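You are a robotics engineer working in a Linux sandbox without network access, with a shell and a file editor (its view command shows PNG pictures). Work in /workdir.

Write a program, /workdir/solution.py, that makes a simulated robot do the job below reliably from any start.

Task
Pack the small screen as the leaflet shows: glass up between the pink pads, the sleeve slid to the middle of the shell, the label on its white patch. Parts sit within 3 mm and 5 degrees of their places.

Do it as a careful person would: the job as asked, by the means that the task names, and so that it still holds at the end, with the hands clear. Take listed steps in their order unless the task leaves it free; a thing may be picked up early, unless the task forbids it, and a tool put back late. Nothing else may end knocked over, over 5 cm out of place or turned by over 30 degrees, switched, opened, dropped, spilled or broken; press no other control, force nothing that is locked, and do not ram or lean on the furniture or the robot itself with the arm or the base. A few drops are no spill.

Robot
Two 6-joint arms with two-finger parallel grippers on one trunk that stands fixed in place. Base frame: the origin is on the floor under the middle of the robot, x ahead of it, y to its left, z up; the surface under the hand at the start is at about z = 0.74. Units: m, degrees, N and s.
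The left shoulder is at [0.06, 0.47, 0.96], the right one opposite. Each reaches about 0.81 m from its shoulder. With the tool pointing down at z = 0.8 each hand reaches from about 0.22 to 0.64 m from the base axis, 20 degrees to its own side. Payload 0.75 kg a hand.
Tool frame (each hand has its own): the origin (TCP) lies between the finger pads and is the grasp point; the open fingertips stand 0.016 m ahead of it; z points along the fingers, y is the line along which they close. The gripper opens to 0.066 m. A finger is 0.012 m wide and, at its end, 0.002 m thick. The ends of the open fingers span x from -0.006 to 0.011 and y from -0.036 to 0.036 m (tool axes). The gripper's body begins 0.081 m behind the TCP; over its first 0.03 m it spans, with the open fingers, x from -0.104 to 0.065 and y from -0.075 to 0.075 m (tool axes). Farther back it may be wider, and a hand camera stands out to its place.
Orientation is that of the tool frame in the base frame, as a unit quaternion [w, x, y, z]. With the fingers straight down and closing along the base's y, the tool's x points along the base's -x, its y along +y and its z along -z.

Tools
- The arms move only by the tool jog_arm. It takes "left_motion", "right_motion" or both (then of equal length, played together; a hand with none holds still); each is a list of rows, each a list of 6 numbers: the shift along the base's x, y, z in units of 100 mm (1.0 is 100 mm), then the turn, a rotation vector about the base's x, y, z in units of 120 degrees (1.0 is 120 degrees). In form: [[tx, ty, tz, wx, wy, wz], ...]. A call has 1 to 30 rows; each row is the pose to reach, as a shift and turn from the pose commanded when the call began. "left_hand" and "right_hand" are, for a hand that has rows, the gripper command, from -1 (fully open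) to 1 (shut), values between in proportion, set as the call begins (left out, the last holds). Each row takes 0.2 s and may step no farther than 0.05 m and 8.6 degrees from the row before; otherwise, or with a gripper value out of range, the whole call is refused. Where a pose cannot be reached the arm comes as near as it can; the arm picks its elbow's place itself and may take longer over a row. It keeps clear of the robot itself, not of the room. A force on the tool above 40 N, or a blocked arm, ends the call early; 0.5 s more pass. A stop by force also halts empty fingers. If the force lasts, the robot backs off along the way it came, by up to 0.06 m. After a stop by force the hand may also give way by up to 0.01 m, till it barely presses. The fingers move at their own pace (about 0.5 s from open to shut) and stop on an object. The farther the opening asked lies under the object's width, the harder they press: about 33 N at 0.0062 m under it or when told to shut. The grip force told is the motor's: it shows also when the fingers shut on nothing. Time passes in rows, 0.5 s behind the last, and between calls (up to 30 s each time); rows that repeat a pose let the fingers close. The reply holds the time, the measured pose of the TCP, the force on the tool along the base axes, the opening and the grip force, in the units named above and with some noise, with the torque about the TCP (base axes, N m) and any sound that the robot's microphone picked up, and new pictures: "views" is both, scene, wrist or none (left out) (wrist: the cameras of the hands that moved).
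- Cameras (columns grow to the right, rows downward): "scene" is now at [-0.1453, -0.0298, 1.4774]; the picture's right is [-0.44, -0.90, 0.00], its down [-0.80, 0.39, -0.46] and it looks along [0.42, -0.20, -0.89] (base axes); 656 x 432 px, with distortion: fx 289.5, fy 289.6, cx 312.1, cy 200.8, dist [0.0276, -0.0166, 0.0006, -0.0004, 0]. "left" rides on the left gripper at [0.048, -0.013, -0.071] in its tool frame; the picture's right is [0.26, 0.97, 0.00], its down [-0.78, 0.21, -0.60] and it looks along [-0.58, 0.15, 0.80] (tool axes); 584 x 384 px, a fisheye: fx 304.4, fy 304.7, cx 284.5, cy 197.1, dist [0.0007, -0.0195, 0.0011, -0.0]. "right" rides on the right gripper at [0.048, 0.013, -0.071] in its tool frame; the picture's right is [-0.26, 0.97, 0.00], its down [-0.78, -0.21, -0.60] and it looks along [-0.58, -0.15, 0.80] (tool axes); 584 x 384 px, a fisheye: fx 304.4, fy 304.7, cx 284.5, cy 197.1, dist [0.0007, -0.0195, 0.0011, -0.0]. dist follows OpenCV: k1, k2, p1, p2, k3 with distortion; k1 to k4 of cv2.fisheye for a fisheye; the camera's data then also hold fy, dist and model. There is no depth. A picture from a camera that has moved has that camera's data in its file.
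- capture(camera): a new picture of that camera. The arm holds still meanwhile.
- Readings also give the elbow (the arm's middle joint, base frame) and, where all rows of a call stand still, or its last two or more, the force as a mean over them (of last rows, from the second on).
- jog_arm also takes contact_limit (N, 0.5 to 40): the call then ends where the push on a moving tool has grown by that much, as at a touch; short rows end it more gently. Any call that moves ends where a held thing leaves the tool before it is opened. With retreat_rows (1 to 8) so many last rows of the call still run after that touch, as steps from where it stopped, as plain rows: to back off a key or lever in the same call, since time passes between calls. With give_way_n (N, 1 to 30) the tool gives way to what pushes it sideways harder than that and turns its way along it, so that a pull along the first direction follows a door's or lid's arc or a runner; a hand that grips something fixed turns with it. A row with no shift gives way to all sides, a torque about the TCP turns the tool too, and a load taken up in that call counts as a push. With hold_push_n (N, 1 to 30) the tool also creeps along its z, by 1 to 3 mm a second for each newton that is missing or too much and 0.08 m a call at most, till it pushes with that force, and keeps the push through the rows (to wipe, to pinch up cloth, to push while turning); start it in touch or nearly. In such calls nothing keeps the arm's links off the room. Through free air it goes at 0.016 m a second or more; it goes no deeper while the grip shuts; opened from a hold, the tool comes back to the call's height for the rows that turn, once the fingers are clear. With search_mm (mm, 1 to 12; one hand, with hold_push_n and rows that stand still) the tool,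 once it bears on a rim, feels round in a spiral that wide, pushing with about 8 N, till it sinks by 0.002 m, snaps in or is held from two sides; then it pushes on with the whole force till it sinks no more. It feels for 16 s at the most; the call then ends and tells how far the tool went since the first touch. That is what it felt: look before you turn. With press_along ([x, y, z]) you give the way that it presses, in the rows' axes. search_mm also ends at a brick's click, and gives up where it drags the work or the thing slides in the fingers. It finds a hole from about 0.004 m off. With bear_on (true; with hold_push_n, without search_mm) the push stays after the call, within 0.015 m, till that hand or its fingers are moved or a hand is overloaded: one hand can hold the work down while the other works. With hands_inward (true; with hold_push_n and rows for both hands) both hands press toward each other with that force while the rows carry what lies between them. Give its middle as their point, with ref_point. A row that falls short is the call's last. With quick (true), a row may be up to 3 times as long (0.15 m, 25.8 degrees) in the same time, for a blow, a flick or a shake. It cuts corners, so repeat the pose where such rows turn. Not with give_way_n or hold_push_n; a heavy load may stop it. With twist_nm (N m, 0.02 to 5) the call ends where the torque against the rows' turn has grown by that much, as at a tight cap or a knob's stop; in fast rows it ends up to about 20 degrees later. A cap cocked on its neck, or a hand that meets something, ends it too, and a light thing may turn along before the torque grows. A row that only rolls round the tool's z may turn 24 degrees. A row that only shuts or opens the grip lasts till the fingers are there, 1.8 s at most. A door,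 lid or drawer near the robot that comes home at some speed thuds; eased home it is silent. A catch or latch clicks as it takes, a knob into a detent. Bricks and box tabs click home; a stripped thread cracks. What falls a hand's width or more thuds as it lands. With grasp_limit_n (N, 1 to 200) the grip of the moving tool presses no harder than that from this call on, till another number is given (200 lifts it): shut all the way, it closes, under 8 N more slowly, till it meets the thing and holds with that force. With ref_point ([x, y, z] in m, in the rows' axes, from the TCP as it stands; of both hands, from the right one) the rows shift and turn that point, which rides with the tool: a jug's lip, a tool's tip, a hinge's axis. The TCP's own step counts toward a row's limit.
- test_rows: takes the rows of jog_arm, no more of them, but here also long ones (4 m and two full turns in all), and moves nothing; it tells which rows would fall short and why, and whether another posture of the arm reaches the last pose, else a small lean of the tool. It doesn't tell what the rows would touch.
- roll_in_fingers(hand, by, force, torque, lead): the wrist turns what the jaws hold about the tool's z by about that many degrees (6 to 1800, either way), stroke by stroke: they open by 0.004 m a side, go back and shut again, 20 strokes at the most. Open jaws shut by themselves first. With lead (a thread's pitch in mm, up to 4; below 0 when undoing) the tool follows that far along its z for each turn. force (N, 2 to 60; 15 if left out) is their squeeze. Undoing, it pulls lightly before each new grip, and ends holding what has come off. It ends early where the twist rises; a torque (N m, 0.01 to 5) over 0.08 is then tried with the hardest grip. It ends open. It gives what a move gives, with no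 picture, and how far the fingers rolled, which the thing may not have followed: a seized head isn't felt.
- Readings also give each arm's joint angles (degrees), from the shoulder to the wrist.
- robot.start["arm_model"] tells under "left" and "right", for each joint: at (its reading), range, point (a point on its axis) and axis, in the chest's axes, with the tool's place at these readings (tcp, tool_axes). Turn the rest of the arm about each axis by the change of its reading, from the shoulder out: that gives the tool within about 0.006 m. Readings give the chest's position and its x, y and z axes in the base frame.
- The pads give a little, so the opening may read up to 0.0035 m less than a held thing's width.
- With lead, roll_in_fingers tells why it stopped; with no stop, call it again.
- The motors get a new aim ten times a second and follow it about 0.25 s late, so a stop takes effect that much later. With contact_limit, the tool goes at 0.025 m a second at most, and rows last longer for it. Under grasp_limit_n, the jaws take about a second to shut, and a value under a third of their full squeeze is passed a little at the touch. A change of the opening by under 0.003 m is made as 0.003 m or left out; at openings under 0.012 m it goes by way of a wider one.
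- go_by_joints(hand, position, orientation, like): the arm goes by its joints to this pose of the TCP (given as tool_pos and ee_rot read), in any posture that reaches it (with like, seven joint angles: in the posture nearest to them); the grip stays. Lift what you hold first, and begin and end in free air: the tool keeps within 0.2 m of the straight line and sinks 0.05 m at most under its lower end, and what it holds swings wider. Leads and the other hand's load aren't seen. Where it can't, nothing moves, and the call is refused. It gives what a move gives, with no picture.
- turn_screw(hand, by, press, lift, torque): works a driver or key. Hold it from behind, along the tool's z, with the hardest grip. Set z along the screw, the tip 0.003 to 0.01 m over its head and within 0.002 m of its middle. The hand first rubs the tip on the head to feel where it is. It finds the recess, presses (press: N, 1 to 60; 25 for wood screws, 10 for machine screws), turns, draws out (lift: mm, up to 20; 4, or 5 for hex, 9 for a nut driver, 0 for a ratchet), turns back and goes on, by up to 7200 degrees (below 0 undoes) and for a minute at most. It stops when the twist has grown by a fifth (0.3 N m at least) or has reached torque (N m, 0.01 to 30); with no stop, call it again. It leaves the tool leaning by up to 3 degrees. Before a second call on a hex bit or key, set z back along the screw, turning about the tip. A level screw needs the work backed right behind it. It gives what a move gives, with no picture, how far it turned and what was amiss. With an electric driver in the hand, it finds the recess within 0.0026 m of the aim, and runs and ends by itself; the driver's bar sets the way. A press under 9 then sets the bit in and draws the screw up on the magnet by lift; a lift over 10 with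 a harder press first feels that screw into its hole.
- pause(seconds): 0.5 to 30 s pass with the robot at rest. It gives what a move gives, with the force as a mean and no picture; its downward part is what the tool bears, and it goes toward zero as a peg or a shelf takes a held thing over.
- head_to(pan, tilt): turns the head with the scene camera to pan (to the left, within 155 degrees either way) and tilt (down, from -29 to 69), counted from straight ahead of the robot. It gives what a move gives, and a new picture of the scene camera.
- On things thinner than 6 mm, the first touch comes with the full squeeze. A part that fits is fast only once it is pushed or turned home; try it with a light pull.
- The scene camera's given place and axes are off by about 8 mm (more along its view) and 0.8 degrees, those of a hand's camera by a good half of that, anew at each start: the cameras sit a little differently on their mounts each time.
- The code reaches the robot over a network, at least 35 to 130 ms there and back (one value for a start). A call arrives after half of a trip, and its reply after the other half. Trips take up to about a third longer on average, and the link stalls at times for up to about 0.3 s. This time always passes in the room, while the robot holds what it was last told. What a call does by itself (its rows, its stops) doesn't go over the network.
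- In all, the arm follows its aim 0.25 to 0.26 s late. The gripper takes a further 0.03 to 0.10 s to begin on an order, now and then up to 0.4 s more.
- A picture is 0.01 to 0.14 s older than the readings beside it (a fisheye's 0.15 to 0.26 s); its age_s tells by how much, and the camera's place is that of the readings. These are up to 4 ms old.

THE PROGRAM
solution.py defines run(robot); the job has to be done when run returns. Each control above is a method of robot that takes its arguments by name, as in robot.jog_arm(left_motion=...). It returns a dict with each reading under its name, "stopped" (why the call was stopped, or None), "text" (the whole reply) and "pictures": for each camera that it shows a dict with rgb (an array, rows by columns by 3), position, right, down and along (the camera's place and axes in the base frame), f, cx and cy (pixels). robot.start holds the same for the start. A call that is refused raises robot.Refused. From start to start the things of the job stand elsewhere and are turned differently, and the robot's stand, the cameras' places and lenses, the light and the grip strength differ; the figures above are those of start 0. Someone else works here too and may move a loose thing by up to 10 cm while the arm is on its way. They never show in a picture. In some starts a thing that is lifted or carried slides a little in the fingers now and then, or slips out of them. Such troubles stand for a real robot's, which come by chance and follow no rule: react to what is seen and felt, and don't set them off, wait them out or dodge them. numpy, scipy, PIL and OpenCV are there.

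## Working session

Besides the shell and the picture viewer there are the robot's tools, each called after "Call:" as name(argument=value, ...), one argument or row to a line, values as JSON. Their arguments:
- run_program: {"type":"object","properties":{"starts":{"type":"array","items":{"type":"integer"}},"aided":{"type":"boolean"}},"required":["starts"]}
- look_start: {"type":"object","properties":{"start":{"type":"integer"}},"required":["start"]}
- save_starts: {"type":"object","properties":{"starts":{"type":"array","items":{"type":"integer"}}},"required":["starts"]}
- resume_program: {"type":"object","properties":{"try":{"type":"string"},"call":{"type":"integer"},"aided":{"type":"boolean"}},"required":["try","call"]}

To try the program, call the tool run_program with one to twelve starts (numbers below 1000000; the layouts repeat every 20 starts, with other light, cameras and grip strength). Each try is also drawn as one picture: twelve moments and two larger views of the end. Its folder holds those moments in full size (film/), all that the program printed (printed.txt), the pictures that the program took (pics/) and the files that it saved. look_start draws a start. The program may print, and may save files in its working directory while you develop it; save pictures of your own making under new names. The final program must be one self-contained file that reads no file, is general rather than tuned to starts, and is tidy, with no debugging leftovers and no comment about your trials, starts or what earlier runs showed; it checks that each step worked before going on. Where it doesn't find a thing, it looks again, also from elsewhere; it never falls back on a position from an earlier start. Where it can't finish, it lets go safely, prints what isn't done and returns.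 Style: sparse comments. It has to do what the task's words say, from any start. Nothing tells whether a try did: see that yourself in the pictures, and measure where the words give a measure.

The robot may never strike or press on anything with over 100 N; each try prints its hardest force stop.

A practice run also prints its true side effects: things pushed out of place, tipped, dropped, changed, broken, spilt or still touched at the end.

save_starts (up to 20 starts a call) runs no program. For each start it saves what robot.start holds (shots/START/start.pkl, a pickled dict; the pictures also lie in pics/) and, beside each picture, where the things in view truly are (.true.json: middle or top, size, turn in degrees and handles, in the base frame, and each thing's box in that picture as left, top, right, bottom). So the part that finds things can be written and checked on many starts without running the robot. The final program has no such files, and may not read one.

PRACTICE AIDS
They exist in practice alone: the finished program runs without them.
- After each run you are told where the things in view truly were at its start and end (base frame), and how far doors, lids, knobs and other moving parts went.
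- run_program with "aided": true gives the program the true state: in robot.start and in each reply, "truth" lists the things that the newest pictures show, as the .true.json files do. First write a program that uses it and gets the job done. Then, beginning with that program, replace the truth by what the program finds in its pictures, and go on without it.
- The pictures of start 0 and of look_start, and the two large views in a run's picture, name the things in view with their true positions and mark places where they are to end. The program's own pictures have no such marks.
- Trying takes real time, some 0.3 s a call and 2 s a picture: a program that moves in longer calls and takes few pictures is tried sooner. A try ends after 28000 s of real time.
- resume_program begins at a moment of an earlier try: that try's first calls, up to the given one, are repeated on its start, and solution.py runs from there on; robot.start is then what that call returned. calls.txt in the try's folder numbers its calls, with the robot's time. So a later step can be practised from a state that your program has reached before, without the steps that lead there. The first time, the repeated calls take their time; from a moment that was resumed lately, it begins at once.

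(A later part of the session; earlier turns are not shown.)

```bash
cd /workdir; sed -n 446,505p src/p6_job.py; cat src/p5_task.py
```

```text
    def slide(self, limits=(1.5, 1.5, 2, 2.4)):
        """Pushes the shell into the sleeve until both ends stand out alike."""
        if not self.gauge()[1]:
            self.line_up(self.arrange_for_finishing())
        last, lead = None, 0
        for limit in limits:
            offset = self.overlap()[0][0, 3]
            note('offset', sv(self.overlap()[0]))
            pusher = self.left if offset < 0 else self.right
            way = -np.sign(offset) * self.facing(self.sleeve.pose)[:3, 0]
            lane = self.facing(self.sleeve.pose, way)
            plan = self.plan_slide(lane, pusher, abs(offset)) or self.plan_slide(lane, pusher, abs(offset), -3)
            if abs(offset) < (limit if plan else 2.7) * MM:
                return
            if plan is None:
                self.caution += 2
                raise Trouble("the hands have no room to slide the sleeve")
            last, lead = pusher, (lead + MM) * (pusher is last)
            self.push_home(pusher, way, *plan, lead)
            if not self.gauge()[1]:
                break
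        raise Trouble("the sleeve is not at the shell's middle")

    # ------------------------------------------------------------ label

    def patch(self, sleeve=None):
        """The patch's frame. Its x points to the left hand, as the label's free end will."""
        return self.facing(self.sleeve.pose if sleeve is None else sleeve) @ HALF_TURN @ shift(z=SLEEVE_H)

    def pinches(self, margin, block=None):
        """The slopes, swings and flips with which the right hand can peel the label, the gentlest first."""
        arm, others = self.right, self.scenery(self.block, self.shell, self.sleeve)
        block = self.block.pose if block is None else block

        def works(slope, swing, flip):
            hold, (under, _, shut) = pinch(swing, flip), scoop(slope)
            stages = [(block @ under @ hold @ shift(z=-back), PINCH_WIDTH) for back in (0, 0.03)]
            stages += [(block @ T @ hold, DAB_WIDTH) for T in (shut, PEELED @ shut)]
            return all(arm.ease(T) > margin and self.room(arm, T, width, bodies=others) > margin * MM
                       and arm.keeps_posture(T, stages[0][0]) for T, width in stages)

        ways = itertools.product(range(35, self.steepest + 1, 5), (0, 20, -20, 35, -35), (90, -90))
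        return sorted((way for way in ways if works(*way)), key=strain)

    def make_room(self):
        """Pushes the block a little outward if the trunk is in the way of a gentle pinch. The tab is straddled."""
        arm, block = self.right, self.block
        goal = block.home @ shift(LEEWAY)
        self.find(block, arm)
        for _ in range(3):
            here, there = (min(map(strain, self.pinches(3, T)), default=99) for T in (block.pose, goal))
            way = (inv(block.pose) @ goal)[0, 3]
            pushes = (leaning_back(52 - 0.4 * lean, 0.02, lean, 0) for lean in (20, 10, 0))
            push = next((T for T in pushes if self.suits(arm, block.pose @ T, STRADDLE, (block,), 1)), None)
            note('room', here, there, way * 1000, push is not None and sv(push))
            if here <= max(there, 42) or way < 5 * MM or push is None or not self.is_free(goal, 0.04, block):
                return
            self.travel(arm, shift(z=0.05) @ block.pose @ push)
            self.confirm(arm, block)


# ---------------------------------------------------------------- handling

# For gripping a thing by its long sides: its width in the grip, the opening to ask for, the most force,
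# the fingertips' heights and their places along it (mm).
Grip = collections.namedtuple("Grip", "width opening force heights places")
GRIPS = {PAD: Grip(0.046, 0.046, 5, (-2.5, -1, 0.4, 1.8), (3, 20, -14)),
         SCREEN: Grip(0.049, 0, 10, (-2.5, -1, 0.4, 1.8), (3, 20, -14)),
         SHELL: Grip(0.056, 0, 10, (4, 6), (26, -26)), SLEEVE: Grip(0.059, 0, 6, (4,), (10, -20))}


def side_grasp(along, height, lean, flip=0):
    """A pose of the fingertips on a thing; along counts toward the camera, as does a positive lean."""
    return turn("z", flip) @ shift(-along * MM, 0, height + 4 * MM * abs(np.sin(lean * DEG))) @ turn("y", -lean) @ DOWN


def side_grasps(thing, places=None):
    grip = GRIPS[thing.kind]
    return [side_grasp(along, height * MM, lean, flip) for along in places or grip.places
            for lean in (0, 10, -10, 20, -20, 30, -30) for height in grip.heights for flip in (0, 180)]


def holds(arm, thing):
    return arm.width > GRIPS[thing.kind].width - 5 * MM and arm.squeeze > 0.4


class Handler(World):
    """Picking things up and setting them down."""

    def suits(self, arm, T, width, but, margin):
        """Whether a hand has room at a pose, and reach there and above. The margin is for joints and trunk."""
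        return (min(arm.ease(T), arm.ease(shift(z=0.03) @ T)) > margin
                and self.room(arm, T, width, but, self.scenery(*but), margin * MM) > 0)

    def can_grip(self, arm, thing, grasp, opening, margin):
        """Whether the fingers have room both open and closed on a thing."""
        return all(self.suits(arm, thing.pose @ grasp, width, (thing,), margin)
                   for width in (opening, GRIPS[thing.kind].width + 2 * MM))

    def plan_move(self, thing, goal, but=(), arms=None, margin=1):
        """An arm, a grasp and a goal (the one given or its half turn) that suit both ends of a move."""
        for arm, grasp in itertools.product(arms or self.by_distance(thing.pose), side_grasps(thing)):
            if self.can_grip(arm, thing, grasp, OPEN, margin):
                for there in (goal, goal @ HALF_TURN):
                    if self.suits(arm, there @ grasp, OPEN, (thing, *but), margin):
                        return arm, grasp, there
        return None

    def confirm(self, arm, thing, *also, sidesteps=()):
        """Measures a thing again, which has to be about where it was."""
        before, here, seen = thing.pose, arm.pose, self.look(arm, thing, *also)
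        for aside in sidesteps:
            if not seen:
                self.travel(arm, here @ shift(y=aside))
                seen = self.look(arm, thing, *also)
                self.travel(arm, here)
        if not seen or not is_near(before, thing.pose, 0.015, 12):
            raise Trouble(f"the {thing.name} is not where it was")

    @staticmethod
    def poise(arm, goal, within, height):
        """Comes to rest so high above a pose, on the shoulder's arc through it."""
        way = arm.levers()[:, 1]
        above = shift(*way * height / way[2]) @ goal
        arm.go(above, 0.006)
        arm.settle(above, (within, within, 2), axes=np.c_[np.eye(3)[:, :2], unit(way)])

    def descend(self, arm, goal, within, height=3 * MM):
        self.poise(arm, goal, within, height)
        arm.sink_to(goal[2, 3])

    def clasp(self, arm, thing, grasp, landmark, opening=OPEN):
        self.park(self.other(arm))
        arm.open_to(OPEN)
        for height in (0.05, 0.025):
            self.travel(arm, shift(z=height) @ thing.pose @ grasp)
            self.confirm(arm, landmark, sidesteps=(0.018, -0.018))
        arm.open_to(opening)
        self.descend(arm, thing.pose @ grasp, 1.5 if opening == OPEN else 0.8)
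        # The fingers would ride over a thin part's edge, unless they bear on what it lies on.
        grip, shallow = GRIPS[thing.kind], thing.thin and self.room(arm, shift(z=-3 * MM) @ arm.pose, but=(thing,)) < 0
        if shallow:
            arm.sink(2 * MM)
        arm.open_to(grip.opening, grip.force, 2.5 * MM * shallow)
        if abs(arm.width - grip.width) > 5 * MM:
            raise Trouble(f"the {thing.name} is not between the fingers")

    def take(self, arm, thing, grasp):
        self.clasp(arm, thing, grasp, thing)
        seat = inv(thing.pose) @ arm.pose
        seat[1, 3] = 0
        arm.held, arm.grip, thing.home = thing, inv(seat), thing.pose
        if thing.kind in SQUEEZED:
            thing.body = SQUEEZED[thing.kind](arm.width)
        arm.lift(0.012)
        self.check_load(arm)

    def check_load(self, arm):
        """Measures the load, and gives it up if it is no longer between the fingers."""
        thing, before = arm.held, arm.grip
        seen = self.track_load(self.picture(arm), arm)
        if not (gap_between(before, arm.grip)[0] < 6 * MM and (seen or holds(arm, thing))):
            raise Trouble(f"the {thing.name} has slipped")

    def release(self, arm, width):
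        self.let_go(arm)
        arm.open_to(width)
        arm.lift(0.03)

    def set_down(self, arm, goal):
        thing = arm.held
        self.travel(arm, shift(z=0.012) @ goal @ inv(arm.grip), 0.025)
        self.look(arm, thing)
        self.descend(arm, shift(z=0.3 * MM) @ goal @ inv(arm.grip), 1, 5 * MM)
        self.release(arm, OPEN)

    def move(self, thing, goal):
        """Carries a thing to a place on the table."""
        plan = self.plan_move(thing, goal)
        if plan is None:
            raise Trouble(f"no hand can move the {thing.name}")
        arm, grasp, goal = plan
        self.take(arm, thing, grasp)
        self.set_down(arm, goal)
        self.confirm(arm, thing)

    def clear_hands(self):
        """Puts back what the hands still hold, and lifts them clear."""
        for arm in self.arms:
            if arm.held and arm.held.kind in GRIPS and holds(arm, arm.held):
                self.set_down(arm, arm.held.home)
            elif arm.held and arm.held.kind in GRIPS:
                self.let_go(arm, 50)
            if not arm.held and arm.width > 0.04:
                arm.open_to(OPEN)
            if not arm.held and arm.pose[2, 3] < TABLE_Z + 0.03:
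                arm.lift(0.03)
        for arm in self.arms:
            if not arm.held:
                arm.open_to(OPEN)
```

```bash
cd /workdir; cat src/p4_world.py
```

```text
# ---------------------------------------------------------------- what is known of the room

TABLE_AREA, UNDER_TRUNK = (0.17, 0.72, -0.62, 0.6), 0.22
VIEWS = ((0.11, 0), (0.18, 50), (0.18, -50), (0.12, 180))
HEIGHTS = (0, 0.02, 0.032, 0.05, 0.075, 0.11, 0.16, 0.22)
DETOURS = ((0, 0), (0, 0.05), (0.05, 0), (0.05, 0.1))
AROUND = ((0, 0), (4, 0), (-4, 0), (0, 4), (0, -4))
KINDS = {"rest": REST, "pad": PAD, "screen": SCREEN, "shell": SHELL, "sleeve": SLEEVE, "block": BLOCK, "label": LABEL}


class Thing:
    def __init__(self, name, kind, slot):
        self.name, self.look, self.slot = name, kind, slot
        self.kind = self.body = KINDS[kind]
        self.thin = kind in ("pad", "screen")
        self.pose = self.home = None

    def spread(self, place, yaw):
        return spread_of(place, place, *((8, 6) if self.thin else (0.1, 0.05)), yaw)


class World:
    """A Kalman filter over both arms' errors and the things' poses, and moves that keep clear of them."""

    def __init__(self, robot):
        self.robot = robot
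        self.left, self.right = self.arms = [Arm(robot, side) for side in ("left", "right")]
        size = len(ERRORS)
        for i, arm in enumerate(self.arms):
            arm.slot = np.arange(size) + i * size
        names = ("rest", "block", "first pad", "second pad", "screen", "shell", "sleeve", "label")
        self.things = {name: Thing(name, name.split()[-1], np.arange(6) + 2 * size + 6 * i)
                       for i, name in enumerate(names)}
        self.cov = np.diag(np.r_[ERRORS, ERRORS, np.ones(6 * len(names))] ** 2)
        self.fixed, self.tabletop, self.last_view = [(TRUNK, np.eye(4))], None, None

    def put(self, thing, pose, spread):
        thing.pose = pose
        self.cov[thing.slot] = self.cov[:, thing.slot] = 0
        self.cov[np.ix_(thing.slot, thing.slot)] = spread

    def let_go(self, arm, by=2):
        """What a hand held stays where the hand believed it to be."""
        thing, arm.held = arm.held, None
        pose = arm.pose @ arm.grip
        _, H = slopes(lambda x: to_twist(inv(pose) @ arm.pose_at(arm.q, arm.errors + x) @ arm.grip), len(ERRORS))
        if not thing.thin:
            pose, H[2:5] = flat(*pose[:2, 3], yaw_of(pose)), 0
        cross = H @ self.cov[arm.slot]
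        self.cov[thing.slot], self.cov[:, thing.slot] = cross, cross.T
        self.cov[np.ix_(thing.slot, thing.slot)] = cross[:, arm.slot] @ H.T + thing.spread(by, by)
        thing.pose, thing.body = pose, thing.kind if thing.kind in SQUEEZED else thing.body

    def loosen(self, thing, by):
        """Allows for a thing having slid by so many millimetres and degrees."""
        self.cov[np.ix_(thing.slot, thing.slot)] += spread_of(by, by, 0, 0, by)

    def lying(self, *but):
        return [t for t in self.things.values()
                if t.pose is not None and t not in but and all(t is not arm.held for arm in self.arms)]

    def other(self, arm):
        return self.left if arm is self.right else self.right

    def scenery(self, *but):
        return self.fixed + [(t.body, t.pose) for t in self.lying(*but)]

    def bodies(self, arm, *but):
        """Everything with a known shape, apart from an arm and what it holds."""
        found = self.scenery(*but)
        for other in self.arms:
            if other is not arm:
                found.append((hand_body(round(other.width / MM)), other.pose))
                if other.held and other.held not in but:
                    found.append((other.held.body, other.pose @ other.grip))
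        return found

    # ------------------------------------------------------------ seeing

    def picture(self, arm):
        distance, angle = gap_between(arm.last_look, arm.pose)
        kept, slot = np.exp(-distance / 0.15 - angle / 60), arm.slot[POSTURAL]
        arm.errors[POSTURAL] *= kept
        self.cov[slot] *= kept
        self.cov[:, slot] *= kept
        self.cov[slot, slot] += (1 - kept ** 2) * ERRORS[POSTURAL] ** 2
        arm.last_look = arm.pose
        self.last_view = arm.picture()
        self.other(arm).read(arm.reply)
        return self.last_view

    def aim(self, view, arm, thing, *but):
        """Prepares a view for looking at one thing: its camera's pose and what stands in the way."""
        view.pose = arm.pose @ arm.camera
        bodies = self.bodies(arm, thing, *but) + [(finger_shade(round(arm.width / MM)), arm.pose @ inv(TIP))]
        if arm.held and arm.held is not thing:
            bodies.append((arm.held.body, arm.pose @ arm.grip))
        view.blockers = [(body, inv(view.pose) @ T) for body, T in bodies]

    def in_sight(self, arm, T, thing):
        """How many points of a thing's outline a hand would see past its load, from a pose."""
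        camera = inv(T @ arm.camera)
        shades = *self.fixed, (finger_shade(round(arm.width / MM)), T @ inv(TIP)), (arm.held.body, T @ arm.grip)
        self.last_view.blockers = [(body, camera @ there) for body, there in shades]
        return len(outline(self.last_view, thing.body, camera @ thing.pose)[0])

    def relative(self, arm, thing, x):
        camera = arm.pose_at(arm.q, arm.errors + x[:-6]) @ arm.camera
        return inv(camera) @ thing.pose @ from_twist(x[-6:])

    def expect(self, arm, thing):
        """A thing's pose in the camera, and how uncertain that is."""
        slots = np.r_[arm.slot, thing.slot]
        guess = self.relative(arm, thing, np.zeros(len(slots)))
        _, H = slopes(lambda x: to_twist(inv(guess) @ self.relative(arm, thing, x)), len(slots))
        return guess, H @ self.cov[np.ix_(slots, slots)] @ H.T

    def absorb(self, arm, thing, fit, limit=np.inf):
        """Takes a fit into the filter, unless it disagrees with it beyond the limit."""
        slots, measured = np.r_[arm.slot, thing.slot], fit.T @ from_twist(fit.rest)
        ray = inv(measured)[:3, 3]
        # Glare on the glass can shift one of the screen's edges.
        depth, tilt = (0.015, 2) if thing.kind is SCREEN else (0.003, 0.15)
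        noise = 4 * inv(fit.information + inv(spread_of(300, 300, 300, 100, 100))) + spread_of(0.1, 0.1, 0.1, tilt, 0.1)
        noise[:3, :3] += depth ** 2 * np.outer(ray, ray)
        x = np.zeros(len(self.cov))
        for _ in range(3):
            miss, H = slopes(lambda d: to_twist(inv(measured) @ self.relative(arm, thing, x[slots] + d)), len(slots))
            S = H @ self.cov[np.ix_(slots, slots)] @ H.T + noise
            gain, news = self.cov[:, slots] @ H.T @ inv(S), H @ x[slots] - miss
            x = gain @ news
        self.surprise = news @ inv(S) @ news  #dev
        if news @ inv(S) @ news > limit:
            return False
        self.cov -= gain @ S @ gain.T
        self.cov = (self.cov + self.cov.T) / 2
        for each in self.arms:
            each.errors = each.errors + x[each.slot]
        for each in self.things.values():
            if each.pose is not None:
                each.pose = each.pose @ from_twist(x[each.slot])
        return True

    def track(self, view, arm, thing, wanted):
        """Measures a thing where it is expected."""
        guess, spread = self.expect(arm, thing)
        if np.sqrt(spread[0, 0] + spread[1, 1]) > 10 * MM:
            return False
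        spread = 4 * spread + spread_of(1, 1, 0.5, 0.5, 1)
        if spread[0, 0] + spread[1, 1] > (3 * MM) ** 2:
            guess = slide_search(view, thing.body, guess, 10 * MM, 6)
        fit = Fit(view, thing.body, guess, spread)
        return fit.good and (wanted or fit.quality > 0.85 and fit.count > 30) and self.absorb(arm, thing, fit, 40)

    def track_load(self, view, arm):
        """Measures how a thing sits between the fingers, where it may have slid and swung."""
        self.aim(view, arm, arm.held)
        body, guess = arm.held.body, inv(view.pose) @ arm.pose @ arm.grip
        spread = np.diag(np.r_[np.array([3, 0.6, 3]) * MM, np.array([1, 4, 1]) * DEG] ** 2)
        if not arm.held.thin:
            spread = spread_of(1.5, 0.6, 0.3, 0.4, 1)
        fits = []
        for drop, swing in itertools.product((0, 4), (0, 8, -8, 16, -16)) if arm.held.thin else [(0, 0)]:
            start = guess @ shift(z=-drop * MM) @ turn("y", swing)
            fits.append(Fit(view, body, slide_search(view, body, start, 10 * MM, 0) if swing else start, spread,
                            (12, 8, 5, 3, 2, 2)))
            if fits[-1].good and fits[-1].quality > 0.92:
                break
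        fit = max(fits, key=lambda f: f.good * f.quality)
        if fit.good:
            arm.grip = inv(arm.pose) @ view.pose @ fit.T
        return fit.good

    def places(self, view, thing, area, least):
        """Where in an area the picture looks like the thing, and neither a twin of it nor the leaflet is."""
        yaws = range(-90, 91, 6) if thing.look == "block" else range(0, 180, 6)
        twins = [t.pose[:2, 3] for t in self.lying(thing) if t.look == thing.look]
        return [flat(x, y, yaw, TABLE_Z + thing.thin * 0.01)
                for score, x, y, yaw in candidates(view, thing.look, area, 3, yaws)
                if score > (least / 2.5 if view.fisheye and x < UNDER_TRUNK else least)
                and all(norm(twin - (x, y)) > 0.045 for twin in twins)
                and all(body.distance(T, np.array([x, y, TABLE_Z])) > 0.015 for body, T in self.fixed[1:])]

    def resting(self, thing, T):
        """How a thin part comes to lie at a pose's place: as low as the things under it allow."""
        eye, place = shift(*T[:2, 3], 3), T[:3, 3]
        for _ in range(2):
            points = carry(T, np.mgrid[-48:48:49j, -24:24:25j, 0:1].reshape(3, -1).T * MM)
            rays = unit(points - eye[:3, 3])
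            depth = np.min([body.cast(inv(eye) @ there, rays)[0] for body, there in self.scenery(thing)], 0)
            heights = np.maximum(eye[2, 3] + depth * rays[:, 2], TABLE_Z)
            along, across = (points - place).T[:2].T.dot(flat(0, 0, yaw_of(T))[:2, :2]).T
            z, pitch, roll = linprog([1, 0, 0], -np.c_[np.ones(len(rays)), along, across], -heights, bounds=(-1, 1)).x
            T = flat(*place[:2], yaw_of(T), z) @ turn("y", -np.arctan(pitch) / DEG) @ turn("x", np.arctan(roll) / DEG)
        return T

    def search(self, view, arm, thing):
        """Looks for a thing anywhere in the picture."""
        x, y = carry(view.pose, [0, 0, 0.15])[:2]
        for pose in self.places(view, thing, (x - 0.22, x + 0.22, y - 0.22, y + 0.22), 0.45):
            if thing.pose is not None and thing.look != "block" and pose[:2, 0] @ thing.pose[:2, 0] < 0:
                pose = pose @ HALF_TURN
            starts, spread = [pose], spread_of(8, 8, 8, 5, 6)
            if thing.thin:
                starts = [self.resting(thing, pose @ shift(dx * MM, dy * MM)) for dx, dy in AROUND]
                spread = spread_of(8, 8, 2, 2, 6)
            fits = [(Fit(view, thing.body, slide_search(view, thing.body, inv(view.pose) @ T, 10 * MM, 6), spread,
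                         (9, 7, 5, 3, 2, 2)), T) for T in starts]
            for f, T in fits: note('      hyp', sv(T), 'q %.2f n %d' % (f.quality, f.count), sv(view.pose @ f.T))  #dev
            merits = [fit.good * fit.quality - gap_between(T, view.pose @ fit.T)[1] / 200 for fit, T in fits]
            fit, pose = fits[np.argmax(merits)]
            if fit.good and fit.count > 30:
                if thing.thin:
                    self.put(thing, pose, spread_of(50, 50, 1.5, 2, 20))
                elif thing.pose is not None and self.absorb(arm, thing, fit, 25):
                    return True
                else:
                    self.put(thing, pose, thing.spread(50, 20))
                return self.absorb(arm, thing, fit)
        return False

    def look(self, arm, *wanted):
        """Takes a picture and measures what it shows. Tells whether the wanted things were among it."""
        view, missing = self.picture(arm), []
        if arm.held in wanted and not self.track_load(view, arm):
            missing.append(arm.held)
        for thing in self.lying(*wanted) + [t for t in wanted if t is not arm.held]:
            self.aim(view, arm, thing)
            if thing.pose is not None:
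                middle = carry(inv(view.pose), thing.pose[:3, 3])
                near = norm(middle) < 0.3 and view.within(view.pixels(middle), -60)
                if (near or thing in wanted) and self.track(view, arm, thing, thing in wanted):
                    continue
            if thing in wanted and not self.search(view, arm, thing):
                self.loosen(thing, 3)
                if thing.pose is None or not self.track(view, arm, thing, True):
                    missing.append(thing)
        return not missing

    def refine(self, arm, thing):
        """Measures a hand's load against the little that shows of a thing under it."""
        view = self.picture(arm)
        self.track_load(view, arm)
        self.aim(view, arm, thing)
        guess, spread = self.expect(arm, thing)
        fit = Fit(view, thing.body, guess, 4 * spread + spread_of(1, 1, 0.3, 0.2, 0.3), (5, 3, 2, 2))
        return fit.quality > 0.7 and self.absorb(arm, thing, fit, 25)

    def chart(self, view):
        """Widens the table's known outline by the green that a picture shows."""
        xs, ys = np.arange(0.1, 0.8, 5 * MM), np.arange(-0.65, 0.65, 5 * MM)
        pixels, known = view.from_above(xs, ys, 0)
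        green = np.uint8(known & (view.sample(pixels, view.colour("table")) > 0.7))
        rows, columns = cv2.morphologyEx(green, cv2.MORPH_OPEN, np.ones((7, 7), np.uint8)).nonzero()
        before = [self.tabletop.points] if self.tabletop else []
        self.tabletop = ConvexHull(np.vstack([*before, np.c_[xs[rows], ys[columns]]]))

    def calibrate(self, arm):
        """Finds the camera's seat from the fingers in its pictures."""
        for yaw in (0, 40, -40):
            arm.go(self.parking(arm) @ turn("z", yaw), 0.04)
            shots = []
            for width in (0.045, 0.02, OPEN):
                arm.open_to(width)
                shots.insert(0, (arm.picture(), arm.width))
            mount, quality = fit_mount(shots, arm.given_mount)
            if quality > 0.7:
                arm.mount = mount
                return
        raise Trouble(f"the {arm.side} camera does not show its fingers")

    # ------------------------------------------------------------ moving

    @staticmethod
    def parking(arm):
        return shift(0.27, 0, 0.01) @ arm.base @ DOWN

    def room(self, arm, T, width=None, but=(), bodies=None, wary=0.0):
        """The clearance that a hand, with its load, has to spare at a pose."""
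        hand = hand_body(round((arm.width if width is None else width) / MM))
        local = np.vstack([hand.points, hand.corners])
        need = np.minimum(0.1 * norm(local * [1, 0, 1], axis=1) - 0.5 * MM, 0.01)
        if arm.held and arm.held not in but:
            load = carry(arm.grip, arm.held.body.points[::3])
            local, need = np.vstack([local, load]), np.r_[need, np.full(len(load), 4 * MM)]
        points = carry(T, local)
        spare = min((points[:, 2] - TABLE_Z - need).min() + 1.5 * MM, 0.66 - np.abs(points[:, 1]).max())
        for body, there in self.bodies(arm, *but) if bodies is None else bodies:
            body = BULKS.get(body, body)
            if body.distance(there, T[:3, 3]) < 0.28:
                spare = min(spare, (body.distance(there, points) - need).min(),
                            hand.distance(T, carry(there, body.corners)).min())
        # The robot keeps clear of its trunk by its own reckoning.
        q = arm.angles_for(T)
        reckoned = T if q is None else chain(arm.base, q)[-1] @ TIP
        return min(spare, TRUNK.distance(inv(reckoned), local).min() - arm.trunk_gap - wary)

    def is_clear(self, arm, start, goal):
        path, least = arm.line(start, goal, 0.025), min(-4, arm.ease(arm.pose) - 3)
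        return bool(path) and all(self.room(arm, T) > 3 * MM and arm.ease(T) > least
                                  for T in [start, *map(arm.pose_at, path)])

    def route(self, arm, goal):
        """Stops that lead up as far as needed, across, and down; round about, where the hand has no room to turn."""
        detours = [shift(ahead, -inward * np.sign(arm.base[1, 3])) for ahead, inward in DETOURS]
        for first, last, height in itertools.product(detours, detours, HEIGHTS):
            start, end = (shift(z=max(TABLE_Z + height - T[2, 3], 0)) @ T for T in (arm.pose, goal))
            stops = [start, first @ start, last @ end, end]
            if (arm.keeps_posture(arm.pose, start) and arm.keeps_posture(end, goal)
                    and all(self.is_clear(arm, *leg) for leg in zip(stops, stops[1:]))):
                return stops + [goal]
        return None

    def travel(self, arm, goal, pace=0.04):
        stops = self.route(arm, goal)
        if stops is None:
            raise Trouble(f"the {arm.side} arm has no free way")
        for T in stops:
            if not is_near(arm.pose, T, 3 * MM, 0.75):
                arm.go(T, pace)

    def park(self, arm):
        self.travel(arm, self.parking(arm))

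    def viewpoint(self, arm, point, height, yaw, bodies=None):
        """A pose in reach, near the given yaw, from which a point is seen between the fingers."""
        outward = np.arctan2(*(point - arm.base[:3, 3])[1::-1]) / DEG
        for lean, swing in itertools.product((0, 15, 30, 45), (0, 30, -30, 60, -60, 90, -90)):
            T = (shift(*point) @ turn("z", outward) @ turn("y", -lean) @ turn("z", yaw + swing - outward)
                 @ shift(-0.35 * height, 0, height) @ DOWN)
            if arm.ease(T) > 4 and self.room(arm, T, bodies=bodies) > 0.015:
                return T
        return None

    def view_from(self, arm, point, height, yaw, *wanted):
        self.park(self.other(arm))
        T = self.viewpoint(arm, point, height, yaw)
        if T is None:
            return False
        self.travel(arm, T)
        return self.look(arm, *wanted)

    def by_distance(self, T):
        return sorted(self.arms, key=lambda arm: norm((T - arm.base)[:2, 3]))

    def survey(self, *wanted):
        """Rough places of things, from the head's camera."""
        for arm in self.arms:
            if not arm.held:
                self.park(arm)
        view = View(self.robot.head_to(pan=0, tilt=52)["pictures"]["scene"])
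        view.blockers = [(body, inv(view.pose) @ T) for body, T in self.bodies(None, *self.things.values())]
        if not self.tabletop:
            self.chart(view)
        if len(self.fixed) == 1:
            score, x, y, yaw = candidates(view, "leaflet", (0.4, 0.76, -0.4, 0.4), 1, range(-72, 73, 4), 5 * MM)[0]
            if score > 0.6:
                self.fixed.append((LEAFLET, flat(x, y, yaw)))
                view.blockers.append((LEAFLET, inv(view.pose) @ flat(x, y, yaw)))
        for thing in wanted:
            thing.pose = None
        for thing in wanted:
            for pose in self.places(view, thing, TABLE_AREA, 0.64)[:1]:
                self.put(thing, pose, thing.spread(20, 6))

    def look_over(self, thing, by):
        """Whether a thing shows about where it was. The trunk hides less from a camera that looks back."""
        nearest, point = self.by_distance(thing.pose)[0], thing.pose[:3, 3].copy()
        return any(self.view_from(arm, point, height, yaw, thing) for arm in dict.fromkeys((by or nearest, nearest))
                   for height, yaw in (VIEWS[::-1] if point[0] < UNDER_TRUNK else VIEWS))

    def find(self, thing, by=None):
        """Measures a thing from above: where it was, then where the head sees it, then wherever it may be."""
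        last = thing.pose
        for _ in range(2):
            if thing.pose is not None and self.look_over(thing, by):
                return
            self.survey(thing)
        for (x, yaw), y in itertools.product(((0.26, 180), (0.45, 0)), np.arange(-0.5, 0.55, 0.2)):
            if (self.view_from(self.by_distance(shift(x, y))[0], np.array([x, y, TABLE_Z]), 0.2, yaw, thing)
                    and self.look_over(thing, by)):
                return
        self.put(thing, last, thing.spread(20, 10))
        raise Trouble(f"the {thing.name} is nowhere to be seen")
```

```bash
cd /workdir/dev; cat q25.py; python q25.py 100; for d in ../runs/100_start*; do echo $d $(grep -h "poised\|tacked" $d/printed.txt | cut -c1-90 | tr '\n' '|'); done
```

```text
import glob,re,sys,numpy as np
f=lambda s:[float(x) for x in s.replace('|','').split()]
R=[]
for d in sorted(sum((glob.glob('../runs/'+a+'*/notes.txt') for a in sys.argv[1:]),[])):
    N=open(d).read(); P=open(d.replace('notes','printed')).read(); lab=re.findall(r'label \((.*?)\)',P)
    if not lab or 'tacked' not in N: continue
    pre,post=N.rsplit('tacked',1); po=f(re.findall(r'poised \((.*?)\)',pre)[-1]); ta=f(re.match(r' \((.*?)\)',post)[1])
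    sl=re.findall(r'lay (\d+) ',N)[-1]; res=np.mean([f(l) for l in lab],0); dab=f(re.findall(r'dab \[(.*?)\]',N)[-2])
    st=re.findall(r'settle r (\d+)',pre)[-2:]
    print(d.split('/')[2],'sl',sl,'res',res[[0,1,5]].round(1),'po',po[:3],'ta',ta[:3],'dab',np.round(dab,1),st); R.append([float(sl),*res[:2],*po[:3],*ta[:3],*dab])
R=np.array(R); print('mean',R.mean(0).round(2),'\nsd',R.std(0).round(2))
100_start140 sl 40 res [-1.  -1.7  1. ] po [-1.0, -1.4, 0.7] ta [-1.0, -1.9, 0.8] dab [-2.6 -0.7  2.9] ['5', '0']
100_start141 sl 40 res [ 0.  -0.3 -1. ] po [0.5, -0.2, -0.8] ta [0.7, -0.1, -1.0] dab [-1.8 -0.9  1.4] ['3', '0']
100_start142 sl 40 res [0.  1.2 0. ] po [-0.3, 0.9, -1.0] ta [0.2, 1.2, -0.8] dab [-3.8  0.5  2.4] ['1', '6']
100_start144 sl 40 res [ 0.5  0.8 -2. ] po [-0.0, 0.6, 0.4] ta [0.9, 1.5, 1.3] dab [-1.6  0.7  1.9] ['14', '0']
100_start145 sl 40 res [ 0.   0.2 -1. ] po [-0.2, -0.3, 0.3] ta [0.3, 0.0, 0.6] dab [-1.6 -0.9  2.3] ['10', '0']
100_start146 sl 40 res [-0.8  1.   0. ] po [-0.2, 0.4, 0.3] ta [0.1, 0.9, 0.3] dab [-3.6  0.1  2.7] ['9', '0']
100_start148 sl 40 res [-0.2 -0.3 -1. ] po [-0.2, -0.2, 0.2] ta [-0.2, -0.2, 0.5] dab [-3.8  0.2  2.4] ['9', '0']
100_start150 sl 40 res [-0.5 -0.2  1. ] po [0.0, 0.1, -0.6] ta [0.2, 0.0, -0.3] dab [-1.9 -0.2  2.9] ['8', '0']
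100_start151 sl 40 res [1.  0.5 0. ] po [0.7, 0.3, -0.4] ta [0.7, 0.4, -0.4] dab [-0.6 -0.4  2.5] ['2', '0']
100_start153 sl 40 res [ 0.  -1.5  0. ] po [-0.3, -1.4, 0.5] ta [-0.4, -1.4, 1.2] dab [-3.1 -0.4  2.9] ['2', '2']
100_start156 sl 40 res [-0.5  0.4  2.5] po [-0.3, 1.4, -0.5] ta [-0.2, 1.2, -0.3] dab [-3.2 -0.8  2.8] ['7', '1']
100_start159 sl 40 res [-1.   1.8 -1.5] po [-0.9, 1.4, -1.5] ta [-0.3, 0.7, -0.4] dab [-1.9 -0.1  2.5] ['6', '9']
mean [40.   -0.2   0.15 -0.18  0.13 -0.2   0.08  0.19  0.12 -2.47 -0.22  2.46] 
sd [0.   0.56 0.99 0.46 0.88 0.66 0.52 0.99 0.73 0.99 0.51 0.43]
../runs/100_start140
../runs/100_start141
../runs/100_start142
../runs/100_start144
../runs/100_start145
../runs/100_start146
../runs/100_start148
../runs/100_start150
../runs/100_start151
../runs/100_start153
../runs/100_start156
../runs/100_start159
```

```bash
cd /workdir/runs; for s in 140 153 156 159 142; do echo == $s; grep -n "poised\|tacked\|settle r\|settle l\|dab" 100_start$s/notes.txt | tail -9 | cut -c1-170; done; cat ../dev/hook.py | head -80
```

```text
== 140
329:[424] poised (-1.0 -1.4 0.7 | -0.4 0.2 0.0)
331:[429] dab [-2.57 -0.66  2.94] [-1.9, 3.6, 4.4]
332:[429] tacked (-1.0 -1.9 0.8 | -0.4 0.2 0.0)
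335:[431] dab [-2.44 -0.64  1.  ] [-2.0, 5.7, 7.8]
352:[451]     settle r 0 off (-0.6 1.8 -1.3 | -0.4 0.1 0.1)
355:[457]     settle r 0 off (1.4 0.2 1.5 | -0.1 -0.1 0.0)
358:[465]     settle r 1 off (-0.6 0.1 -0.3 | -0.1 0.1 0.2)
361:[472]     settle r 0 off (0.9 -0.2 1.4 | -0.1 0.0 0.1)
364:[479]     settle r 0 off (1.6 -1.0 1.4 | -0.2 0.1 -0.1)
== 153
351:[471] poised (-0.3 -1.4 0.5 | -0.4 -0.0 -0.1)
353:[476] dab [-3.12 -0.35  2.87] [-0.2, 2.9, 4.3]
354:[476] tacked (-0.4 -1.4 1.2 | -0.4 -0.1 -0.1)
357:[478] dab [-3.52 -0.41  1.18] [-2.1, 2.9, 6.5]
374:[498]     settle r 0 off (0.7 1.0 -0.9 | 0.2 0.1 0.0)
377:[504]     settle r 0 off (0.6 0.2 1.7 | 0.4 -0.0 -0.1)
380:[511]     settle r 1 off (0.7 0.8 0.1 | -0.3 0.2 0.2)
383:[516]     settle r 0 off (0.9 0.9 1.3 | 0.1 0.1 -0.1)
386:[522]     settle r 1 off (-0.6 -1.0 0.9 | 0.2 -0.1 0.1)
== 156
327:[491] poised (-0.3 1.4 -0.5 | -0.2 0.3 0.5)
329:[496] dab [-3.2  -0.75  2.77] [-1.3, 3.2, 5.2]
330:[496] tacked (-0.2 1.2 -0.3 | -0.2 0.2 0.5)
333:[498] dab [-4.37 -0.84  1.2 ] [-0.5, 1.3, 5.5]
350:[518]     settle l 1 off (2.4 -0.1 -0.2 | 0.0 0.4 -0.0)
353:[528]     settle l 3 off (0.2 -2.0 -0.0 | 0.4 0.1 -0.1)
356:[537]     settle l 3 off (0.7 -0.8 0.1 | 0.1 0.0 -0.2)
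359:[547]     settle l 3 off (0.5 -1.2 1.6 | 0.3 0.4 0.1)
362:[560]     settle l 8 off (0.2 1.1 1.0 | -0.2 0.2 -0.1)
== 159
546:[812] poised (-0.9 1.4 -1.5 | -0.1 0.8 0.6)
548:[815] dab [-1.93 -0.07  2.49] [-1.4, 4.6, 4.3]
549:[815] tacked (-0.3 0.7 -0.4 | -0.1 0.5 0.4)
552:[817] dab [-3.19 -0.33  1.6 ] [-2.1, 5.2, 6.7]
569:[837]     settle r 0 off (0.3 -0.0 -0.0 | 0.1 0.3 0.0)
572:[843]     settle r 1 off (0.2 0.3 1.3 | -0.0 0.4 -0.1)
575:[849]     settle r 2 off (0.6 -0.4 0.4 | 0.2 0.5 0.0)
578:[856]     settle r 1 off (-0.0 -0.0 0.3 | 0.3 0.5 0.1)
581:[862]     settle r 1 off (-0.0 -0.0 1.7 | -0.0 0.4 -0.2)
== 142
337:[441] poised (-0.3 0.9 -1.0 | 0.2 -0.0 0.0)
339:[446] dab [-3.8   0.48  2.37] [-2.4, 2.7, 7.2]
340:[446] tacked (0.2 1.2 -0.8 | 0.2 -0.1 -0.0)
343:[448] dab [-4.77  0.31  1.46] [-3.0, 6.9, 9.3]
359:[466]     settle l 1 off (-2.5 -0.2 -0.4 | 0.1 -0.2 -0.0)
362:[474]     settle l 3 off (-1.4 -0.1 0.1 | -0.1 -0.3 0.0)
365:[481]     settle l 3 off (0.9 0.3 0.6 | -0.1 0.3 -0.2)
368:[489]     settle l 3 off (-2.4 0.1 -0.6 | -0.0 -0.3 -0.1)
371:[495]     settle l 2 off (-0.1 -0.2 0.7 | 0.1 -0.2 -0.0)


import pickle, time, traceback, os
LOG = []; FITS = []; REPLAY = globals().get('REPLAY')
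class Rec:
    def __init__(s, r):
        s.r = r; s.start = r.start; s.Refused = r.Refused; s.n = globals().get("CALL0", 0); LOG.append(('start', {}, r.start))
    def __getattr__(s, n):
        def f(**k):
            o = getattr(s.r, n)(**k); s.n += 1; LOG.append((n, k, o)); return o
        return f
def note(*a):
    with open('notes.txt', 'a') as f: print('[%d]' % REC.n, *a, file=f)
def sv(T): return '(%.1f %.1f %.1f | %.1f %.1f %.1f)' % (*T[:3, 3] * 1000, *Rotation.from_matrix(T[:3, :3]).as_euler('xyz', degrees=True))
_fit = Fit.__init__
def _fit2(s, view, body, guess, *a, **k):
    _fit(s, view, body, guess, *a, **k)
    if hasattr(s, 'pixels'): FITS.append((REC.n, s.pixels, s.hits, s.good))
    World.lastfit = s
Fit.__init__ = _fit2
_absorb = World.absorb
def _absorb2(s, arm, thing, fit, *a, **k):
    before = thing.pose; cam = arm.pose @ arm.camera; m = cam @ fit.T @ from_twist(fit.rest)
    ok = _absorb(s, arm, thing, fit, *a, **k)
    LOG.append(('fit', dict(side=arm.side, name=thing.name, T=fit.T, n=REC.n, ok=ok, q=arm.q, cam=arm.camera, width=arm.width, pose=thing.pose), None))
    note('   ', arm.side[0], thing.name.ljust(10), 'q %.2f n %3d d %3.0f chi %5.1f' % (fit.quality, fit.count, norm(fit.T[:3, 3]) * 1000, s.surprise), 'inn', sv(inv(before) @ m), sv(thing.pose) if ok else 'REJECTED')
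    return ok
World.absorb = _absorb2
_tl = World.track_load
def _tl2(s, view, holder):
    g = holder.grip; ok = _tl(s, view, holder); f = World.lastfit
    note('    load', holder.held.name, 'q %.2f n %d' % (f.quality, f.count), 'inn', sv(inv(g) @ holder.grip), 'grip', sv(inv(holder.grip)) if ok else 'FAILED')
    return ok
World.track_load = _tl2
_settle = Arm.settle
def _settle2(s, goal, *a, **k):
    n = REC.n; ok = _settle(s, goal, *a, **k)
    note('    settle', s.side[0], REC.n - n, 'off', sv(inv(goal) @ s.pose))
    return ok
Arm.settle = _settle2
_sink = Arm.sink_to
def _sink2(s, h):
    n = REC.n; p = s.pose; _sink(s, h)
    note('    sink', s.side[0], REC.n - n, 'off %.1f' % ((s.pose[2, 3] - h) * 1000), 'moved', sv(inv(p) @ s.pose))
Arm.sink_to = _sink2
_open = Arm.open_to
def _open2(s, width, *a, **k):
    p = s.pose; _open(s, width, *a, **k)
    note('    open', s.side[0], '%.1f -> %.1f f %.1f' % (width * 1000, s.width * 1000, s.squeeze), 'moved', (s.pose - p)[:3, 3] * 1000)
Arm.open_to = _open2
_look = World.look
def _look2(s, arm, *wanted):
    ok = _look(s, arm, *wanted)
    cam = arm.pose @ arm.camera
    LOG.append(('dev', dict(kind='look', n=REC.n, side=arm.side, width=arm.width, cam=cam, tip=arm.pose, wanted=[t.name for t in wanted], poses={t.name: t.pose for t in s.lying()}), None))
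    note('look', arm.side, [t.name for t in wanted], 'ok' if ok else 'MISSING q %.2f n %d' % (World.lastfit.quality, World.lastfit.count), sv(arm.pose), 'dq', arm.errors[:6], 'z %.1f' % (arm.errors[6] * 1000))
    return ok
World.look = _look2
_run = run
def run(robot):
    global REC
    np.set_printoptions(precision=2, suppress=True, linewidth=170)
    REC = Rec(robot)
    try: _run(REC)
    except Exception: note(traceback.format_exc()); print(traceback.format_exc()[-700:])
    finally: pickle.dump(LOG, open('log.pkl', 'wb')); pickle.dump(FITS, open('fits.pkl', 'wb'))
_refine = World.refine
def _refine2(s, arm, thing):
    ok = _refine(s, arm, thing)
    if not ok: note('    refine failed q %.2f n %d' % (World.lastfit.quality, World.lastfit.count))
    return ok
World.refine = _refine2
def snapshot(w):
    arms={a.side:{k:(v.name if k=='held' and v else v) for k,v in vars(a).items() if k not in('robot','reply')} for a in w.arms}
    things=[{k:v for k,v in vars(t).items() if k not in('kind','body')} for t in w.things.values()]
    rest={k:v for k,v in vars(w).items() if isinstance(v,(np.ndarray,float,int,bool,np.floating)) or v is None or k in('lean','tabletop')}
    return pickle.dumps(dict(arms=arms,things=things,rest=rest,fixed=[T for b,T in w.fixed],parts=[list(w.things.values()).index(p) for p in w.parts]))
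SNAPS={}
_look3=World.look
def _look4(s,arm,*wanted):
```

```bash
cd /workdir/runs; for s in 140 153 156 159 142; do echo == $s; grep -B8 -A3 "tacked" 100_start$s/notes.txt | cut -c1-150; done
```

```text
== 140
[412]     open l 13.0 -> 12.8 f 0.0 moved [-0.32 -0.2   0.09]
[418]     settle r 5 off (-0.2 -0.3 -0.6 | 0.4 0.0 -0.0)
[419] poised (-0.4 -0.6 -0.1 | -0.2 0.3 0.0)
[423]     settle l 3 off (-0.3 0.5 0.5 | -0.1 -0.2 0.1)
[423]     settle r 0 off (-0.4 0.1 -0.9 | 0.4 0.0 -0.1)
[424] poised (-1.0 -1.4 0.7 | -0.4 0.2 0.0)
[428]     sink l 4 off 0.2 moved (4.2 -0.1 3.2 | -0.0 0.6 -0.0)
[429] dab [-2.57 -0.66  2.94] [-1.9, 3.6, 4.4]
[429] tacked (-1.0 -1.9 0.8 | -0.4 0.2 0.0)
[430]     open r 13.0 -> 12.8 f 0.1 moved [0.31 0.38 1.18]
[430]     sink l 0 off -0.6 moved (-0.0 0.0 0.0 | 0.0 0.0 0.0)
[431] dab [-2.44 -0.64  1.  ] [-2.0, 5.7, 7.8]
== 153
[461]     open l 13.0 -> 13.2 f 0.1 moved [ 0.13  1.13 -0.46]
[464]     settle r 2 off (0.6 -0.6 -0.3 | 0.0 -0.2 -0.2)
[465] poised (-0.4 -1.2 0.6 | -0.4 -0.0 0.0)
[468]     settle l 2 off (-1.3 -0.3 -0.6 | -0.0 -0.2 -0.1)
[470]     settle r 2 off (0.9 -0.9 -0.4 | 0.1 -0.1 -0.5)
[471] poised (-0.3 -1.4 0.5 | -0.4 -0.0 -0.1)
[475]     sink l 4 off -0.1 moved (5.3 0.9 4.5 | -0.2 0.7 -0.1)
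[476] dab [-3.12 -0.35  2.87] [-0.2, 2.9, 4.3]
[476] tacked (-0.4 -1.4 1.2 | -0.4 -0.1 -0.1)
[477]     open r 13.0 -> 13.4 f 0.0 moved [-0.29 -0.44 -0.31]
[477]     sink l 0 off -0.6 moved (0.0 0.0 -0.0 | 0.0 0.0 0.0)
[478] dab [-3.52 -0.41  1.18] [-2.1, 2.9, 6.5]
== 156
[478]     open l 13.0 -> 13.6 f 0.1 moved [1.17 0.31 0.55]
[486]     settle r 7 off (0.5 -0.1 -0.5 | 0.1 0.3 0.2)
[487] poised (-0.3 1.0 -0.5 | 0.0 0.3 0.4)
[489]     settle l 1 off (-0.8 0.4 -0.1 | -0.0 0.0 0.1)
[490]     settle r 1 off (-0.6 0.1 -0.3 | 0.1 0.0 0.2)
[491] poised (-0.3 1.4 -0.5 | -0.2 0.3 0.5)
[495]     sink l 4 off 1.2 moved (3.4 -0.8 3.6 | 0.3 0.4 0.3)
[496] dab [-3.2  -0.75  2.77] [-1.3, 3.2, 5.2]
[496] tacked (-0.2 1.2 -0.3 | -0.2 0.2 0.5)
[497]     open r 13.0 -> 12.9 f 0.1 moved [0.47 1.04 1.09]
[497]     sink l 0 off -0.7 moved (0.0 0.0 0.0 | -0.0 0.0 0.0)
[498] dab [-4.37 -0.84  1.2 ] [-0.5, 1.3, 5.5]
== 159
[790]     open l 13.0 -> 12.7 f 0.0 moved [ 0.97 -0.25  0.68]
[797]     settle r 6 off (-0.2 -0.5 -0.0 | 0.1 0.1 0.1)
[798] poised (0.1 0.8 -1.5 | -0.3 0.3 0.3)
[802]     settle l 3 off (-0.2 -0.6 0.2 | -0.1 -0.1 0.1)
[811]     settle r 9 off (0.7 -0.6 -0.3 | 0.5 0.4 0.2)
[812] poised (-0.9 1.4 -1.5 | -0.1 0.8 0.6)
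[814]     sink l 2 off 0.1 moved (5.0 -0.5 3.1 | 0.2 0.6 0.0)
[815] dab [-1.93 -0.07  2.49] [-1.4, 4.6, 4.3]
[815] tacked (-0.3 0.7 -0.4 | -0.1 0.5 0.4)
[816]     open r 13.0 -> 13.0 f 0.0 moved [-0.64 -0.04  0.11]
[816]     sink l 0 off -1.0 moved (0.0 0.0 0.0 | 0.0 0.0 0.0)
[817] dab [-3.19 -0.33  1.6 ] [-2.1, 5.2, 6.7]
== 142
[427]     open l 13.0 -> 13.3 f 0.1 moved [-0.07  1.72 -0.91]
[429]     settle r 1 off (-0.6 0.6 0.3 | 0.0 -0.1 -0.0)
[430] poised (0.1 -0.8 0.2 | 0.1 0.0 -0.1)
[434]     settle l 3 off (-1.8 -0.3 -0.4 | 0.1 -0.3 -0.1)
[440]     settle r 6 off (0.9 -1.0 0.0 | -0.1 -0.0 0.1)
[441] poised (-0.3 0.9 -1.0 | 0.2 -0.0 0.0)
[445]     sink l 4 off 0.5 moved (4.0 0.2 5.0 | -0.1 0.3 0.1)
[446] dab [-3.8   0.48  2.37] [-2.4, 2.7, 7.2]
[446] tacked (0.2 1.2 -0.8 | 0.2 -0.1 -0.0)
[447]     open r 13.0 -> 13.3 f 0.0 moved [-0.1  0.1 -0.1]
[447]     sink l 0 off -1.1 moved (0.0 0.0 0.0 | -0.0 0.0 -0.0)
[448] dab [-4.77  0.31  1.46] [-3.0, 6.9, 9.3]
```

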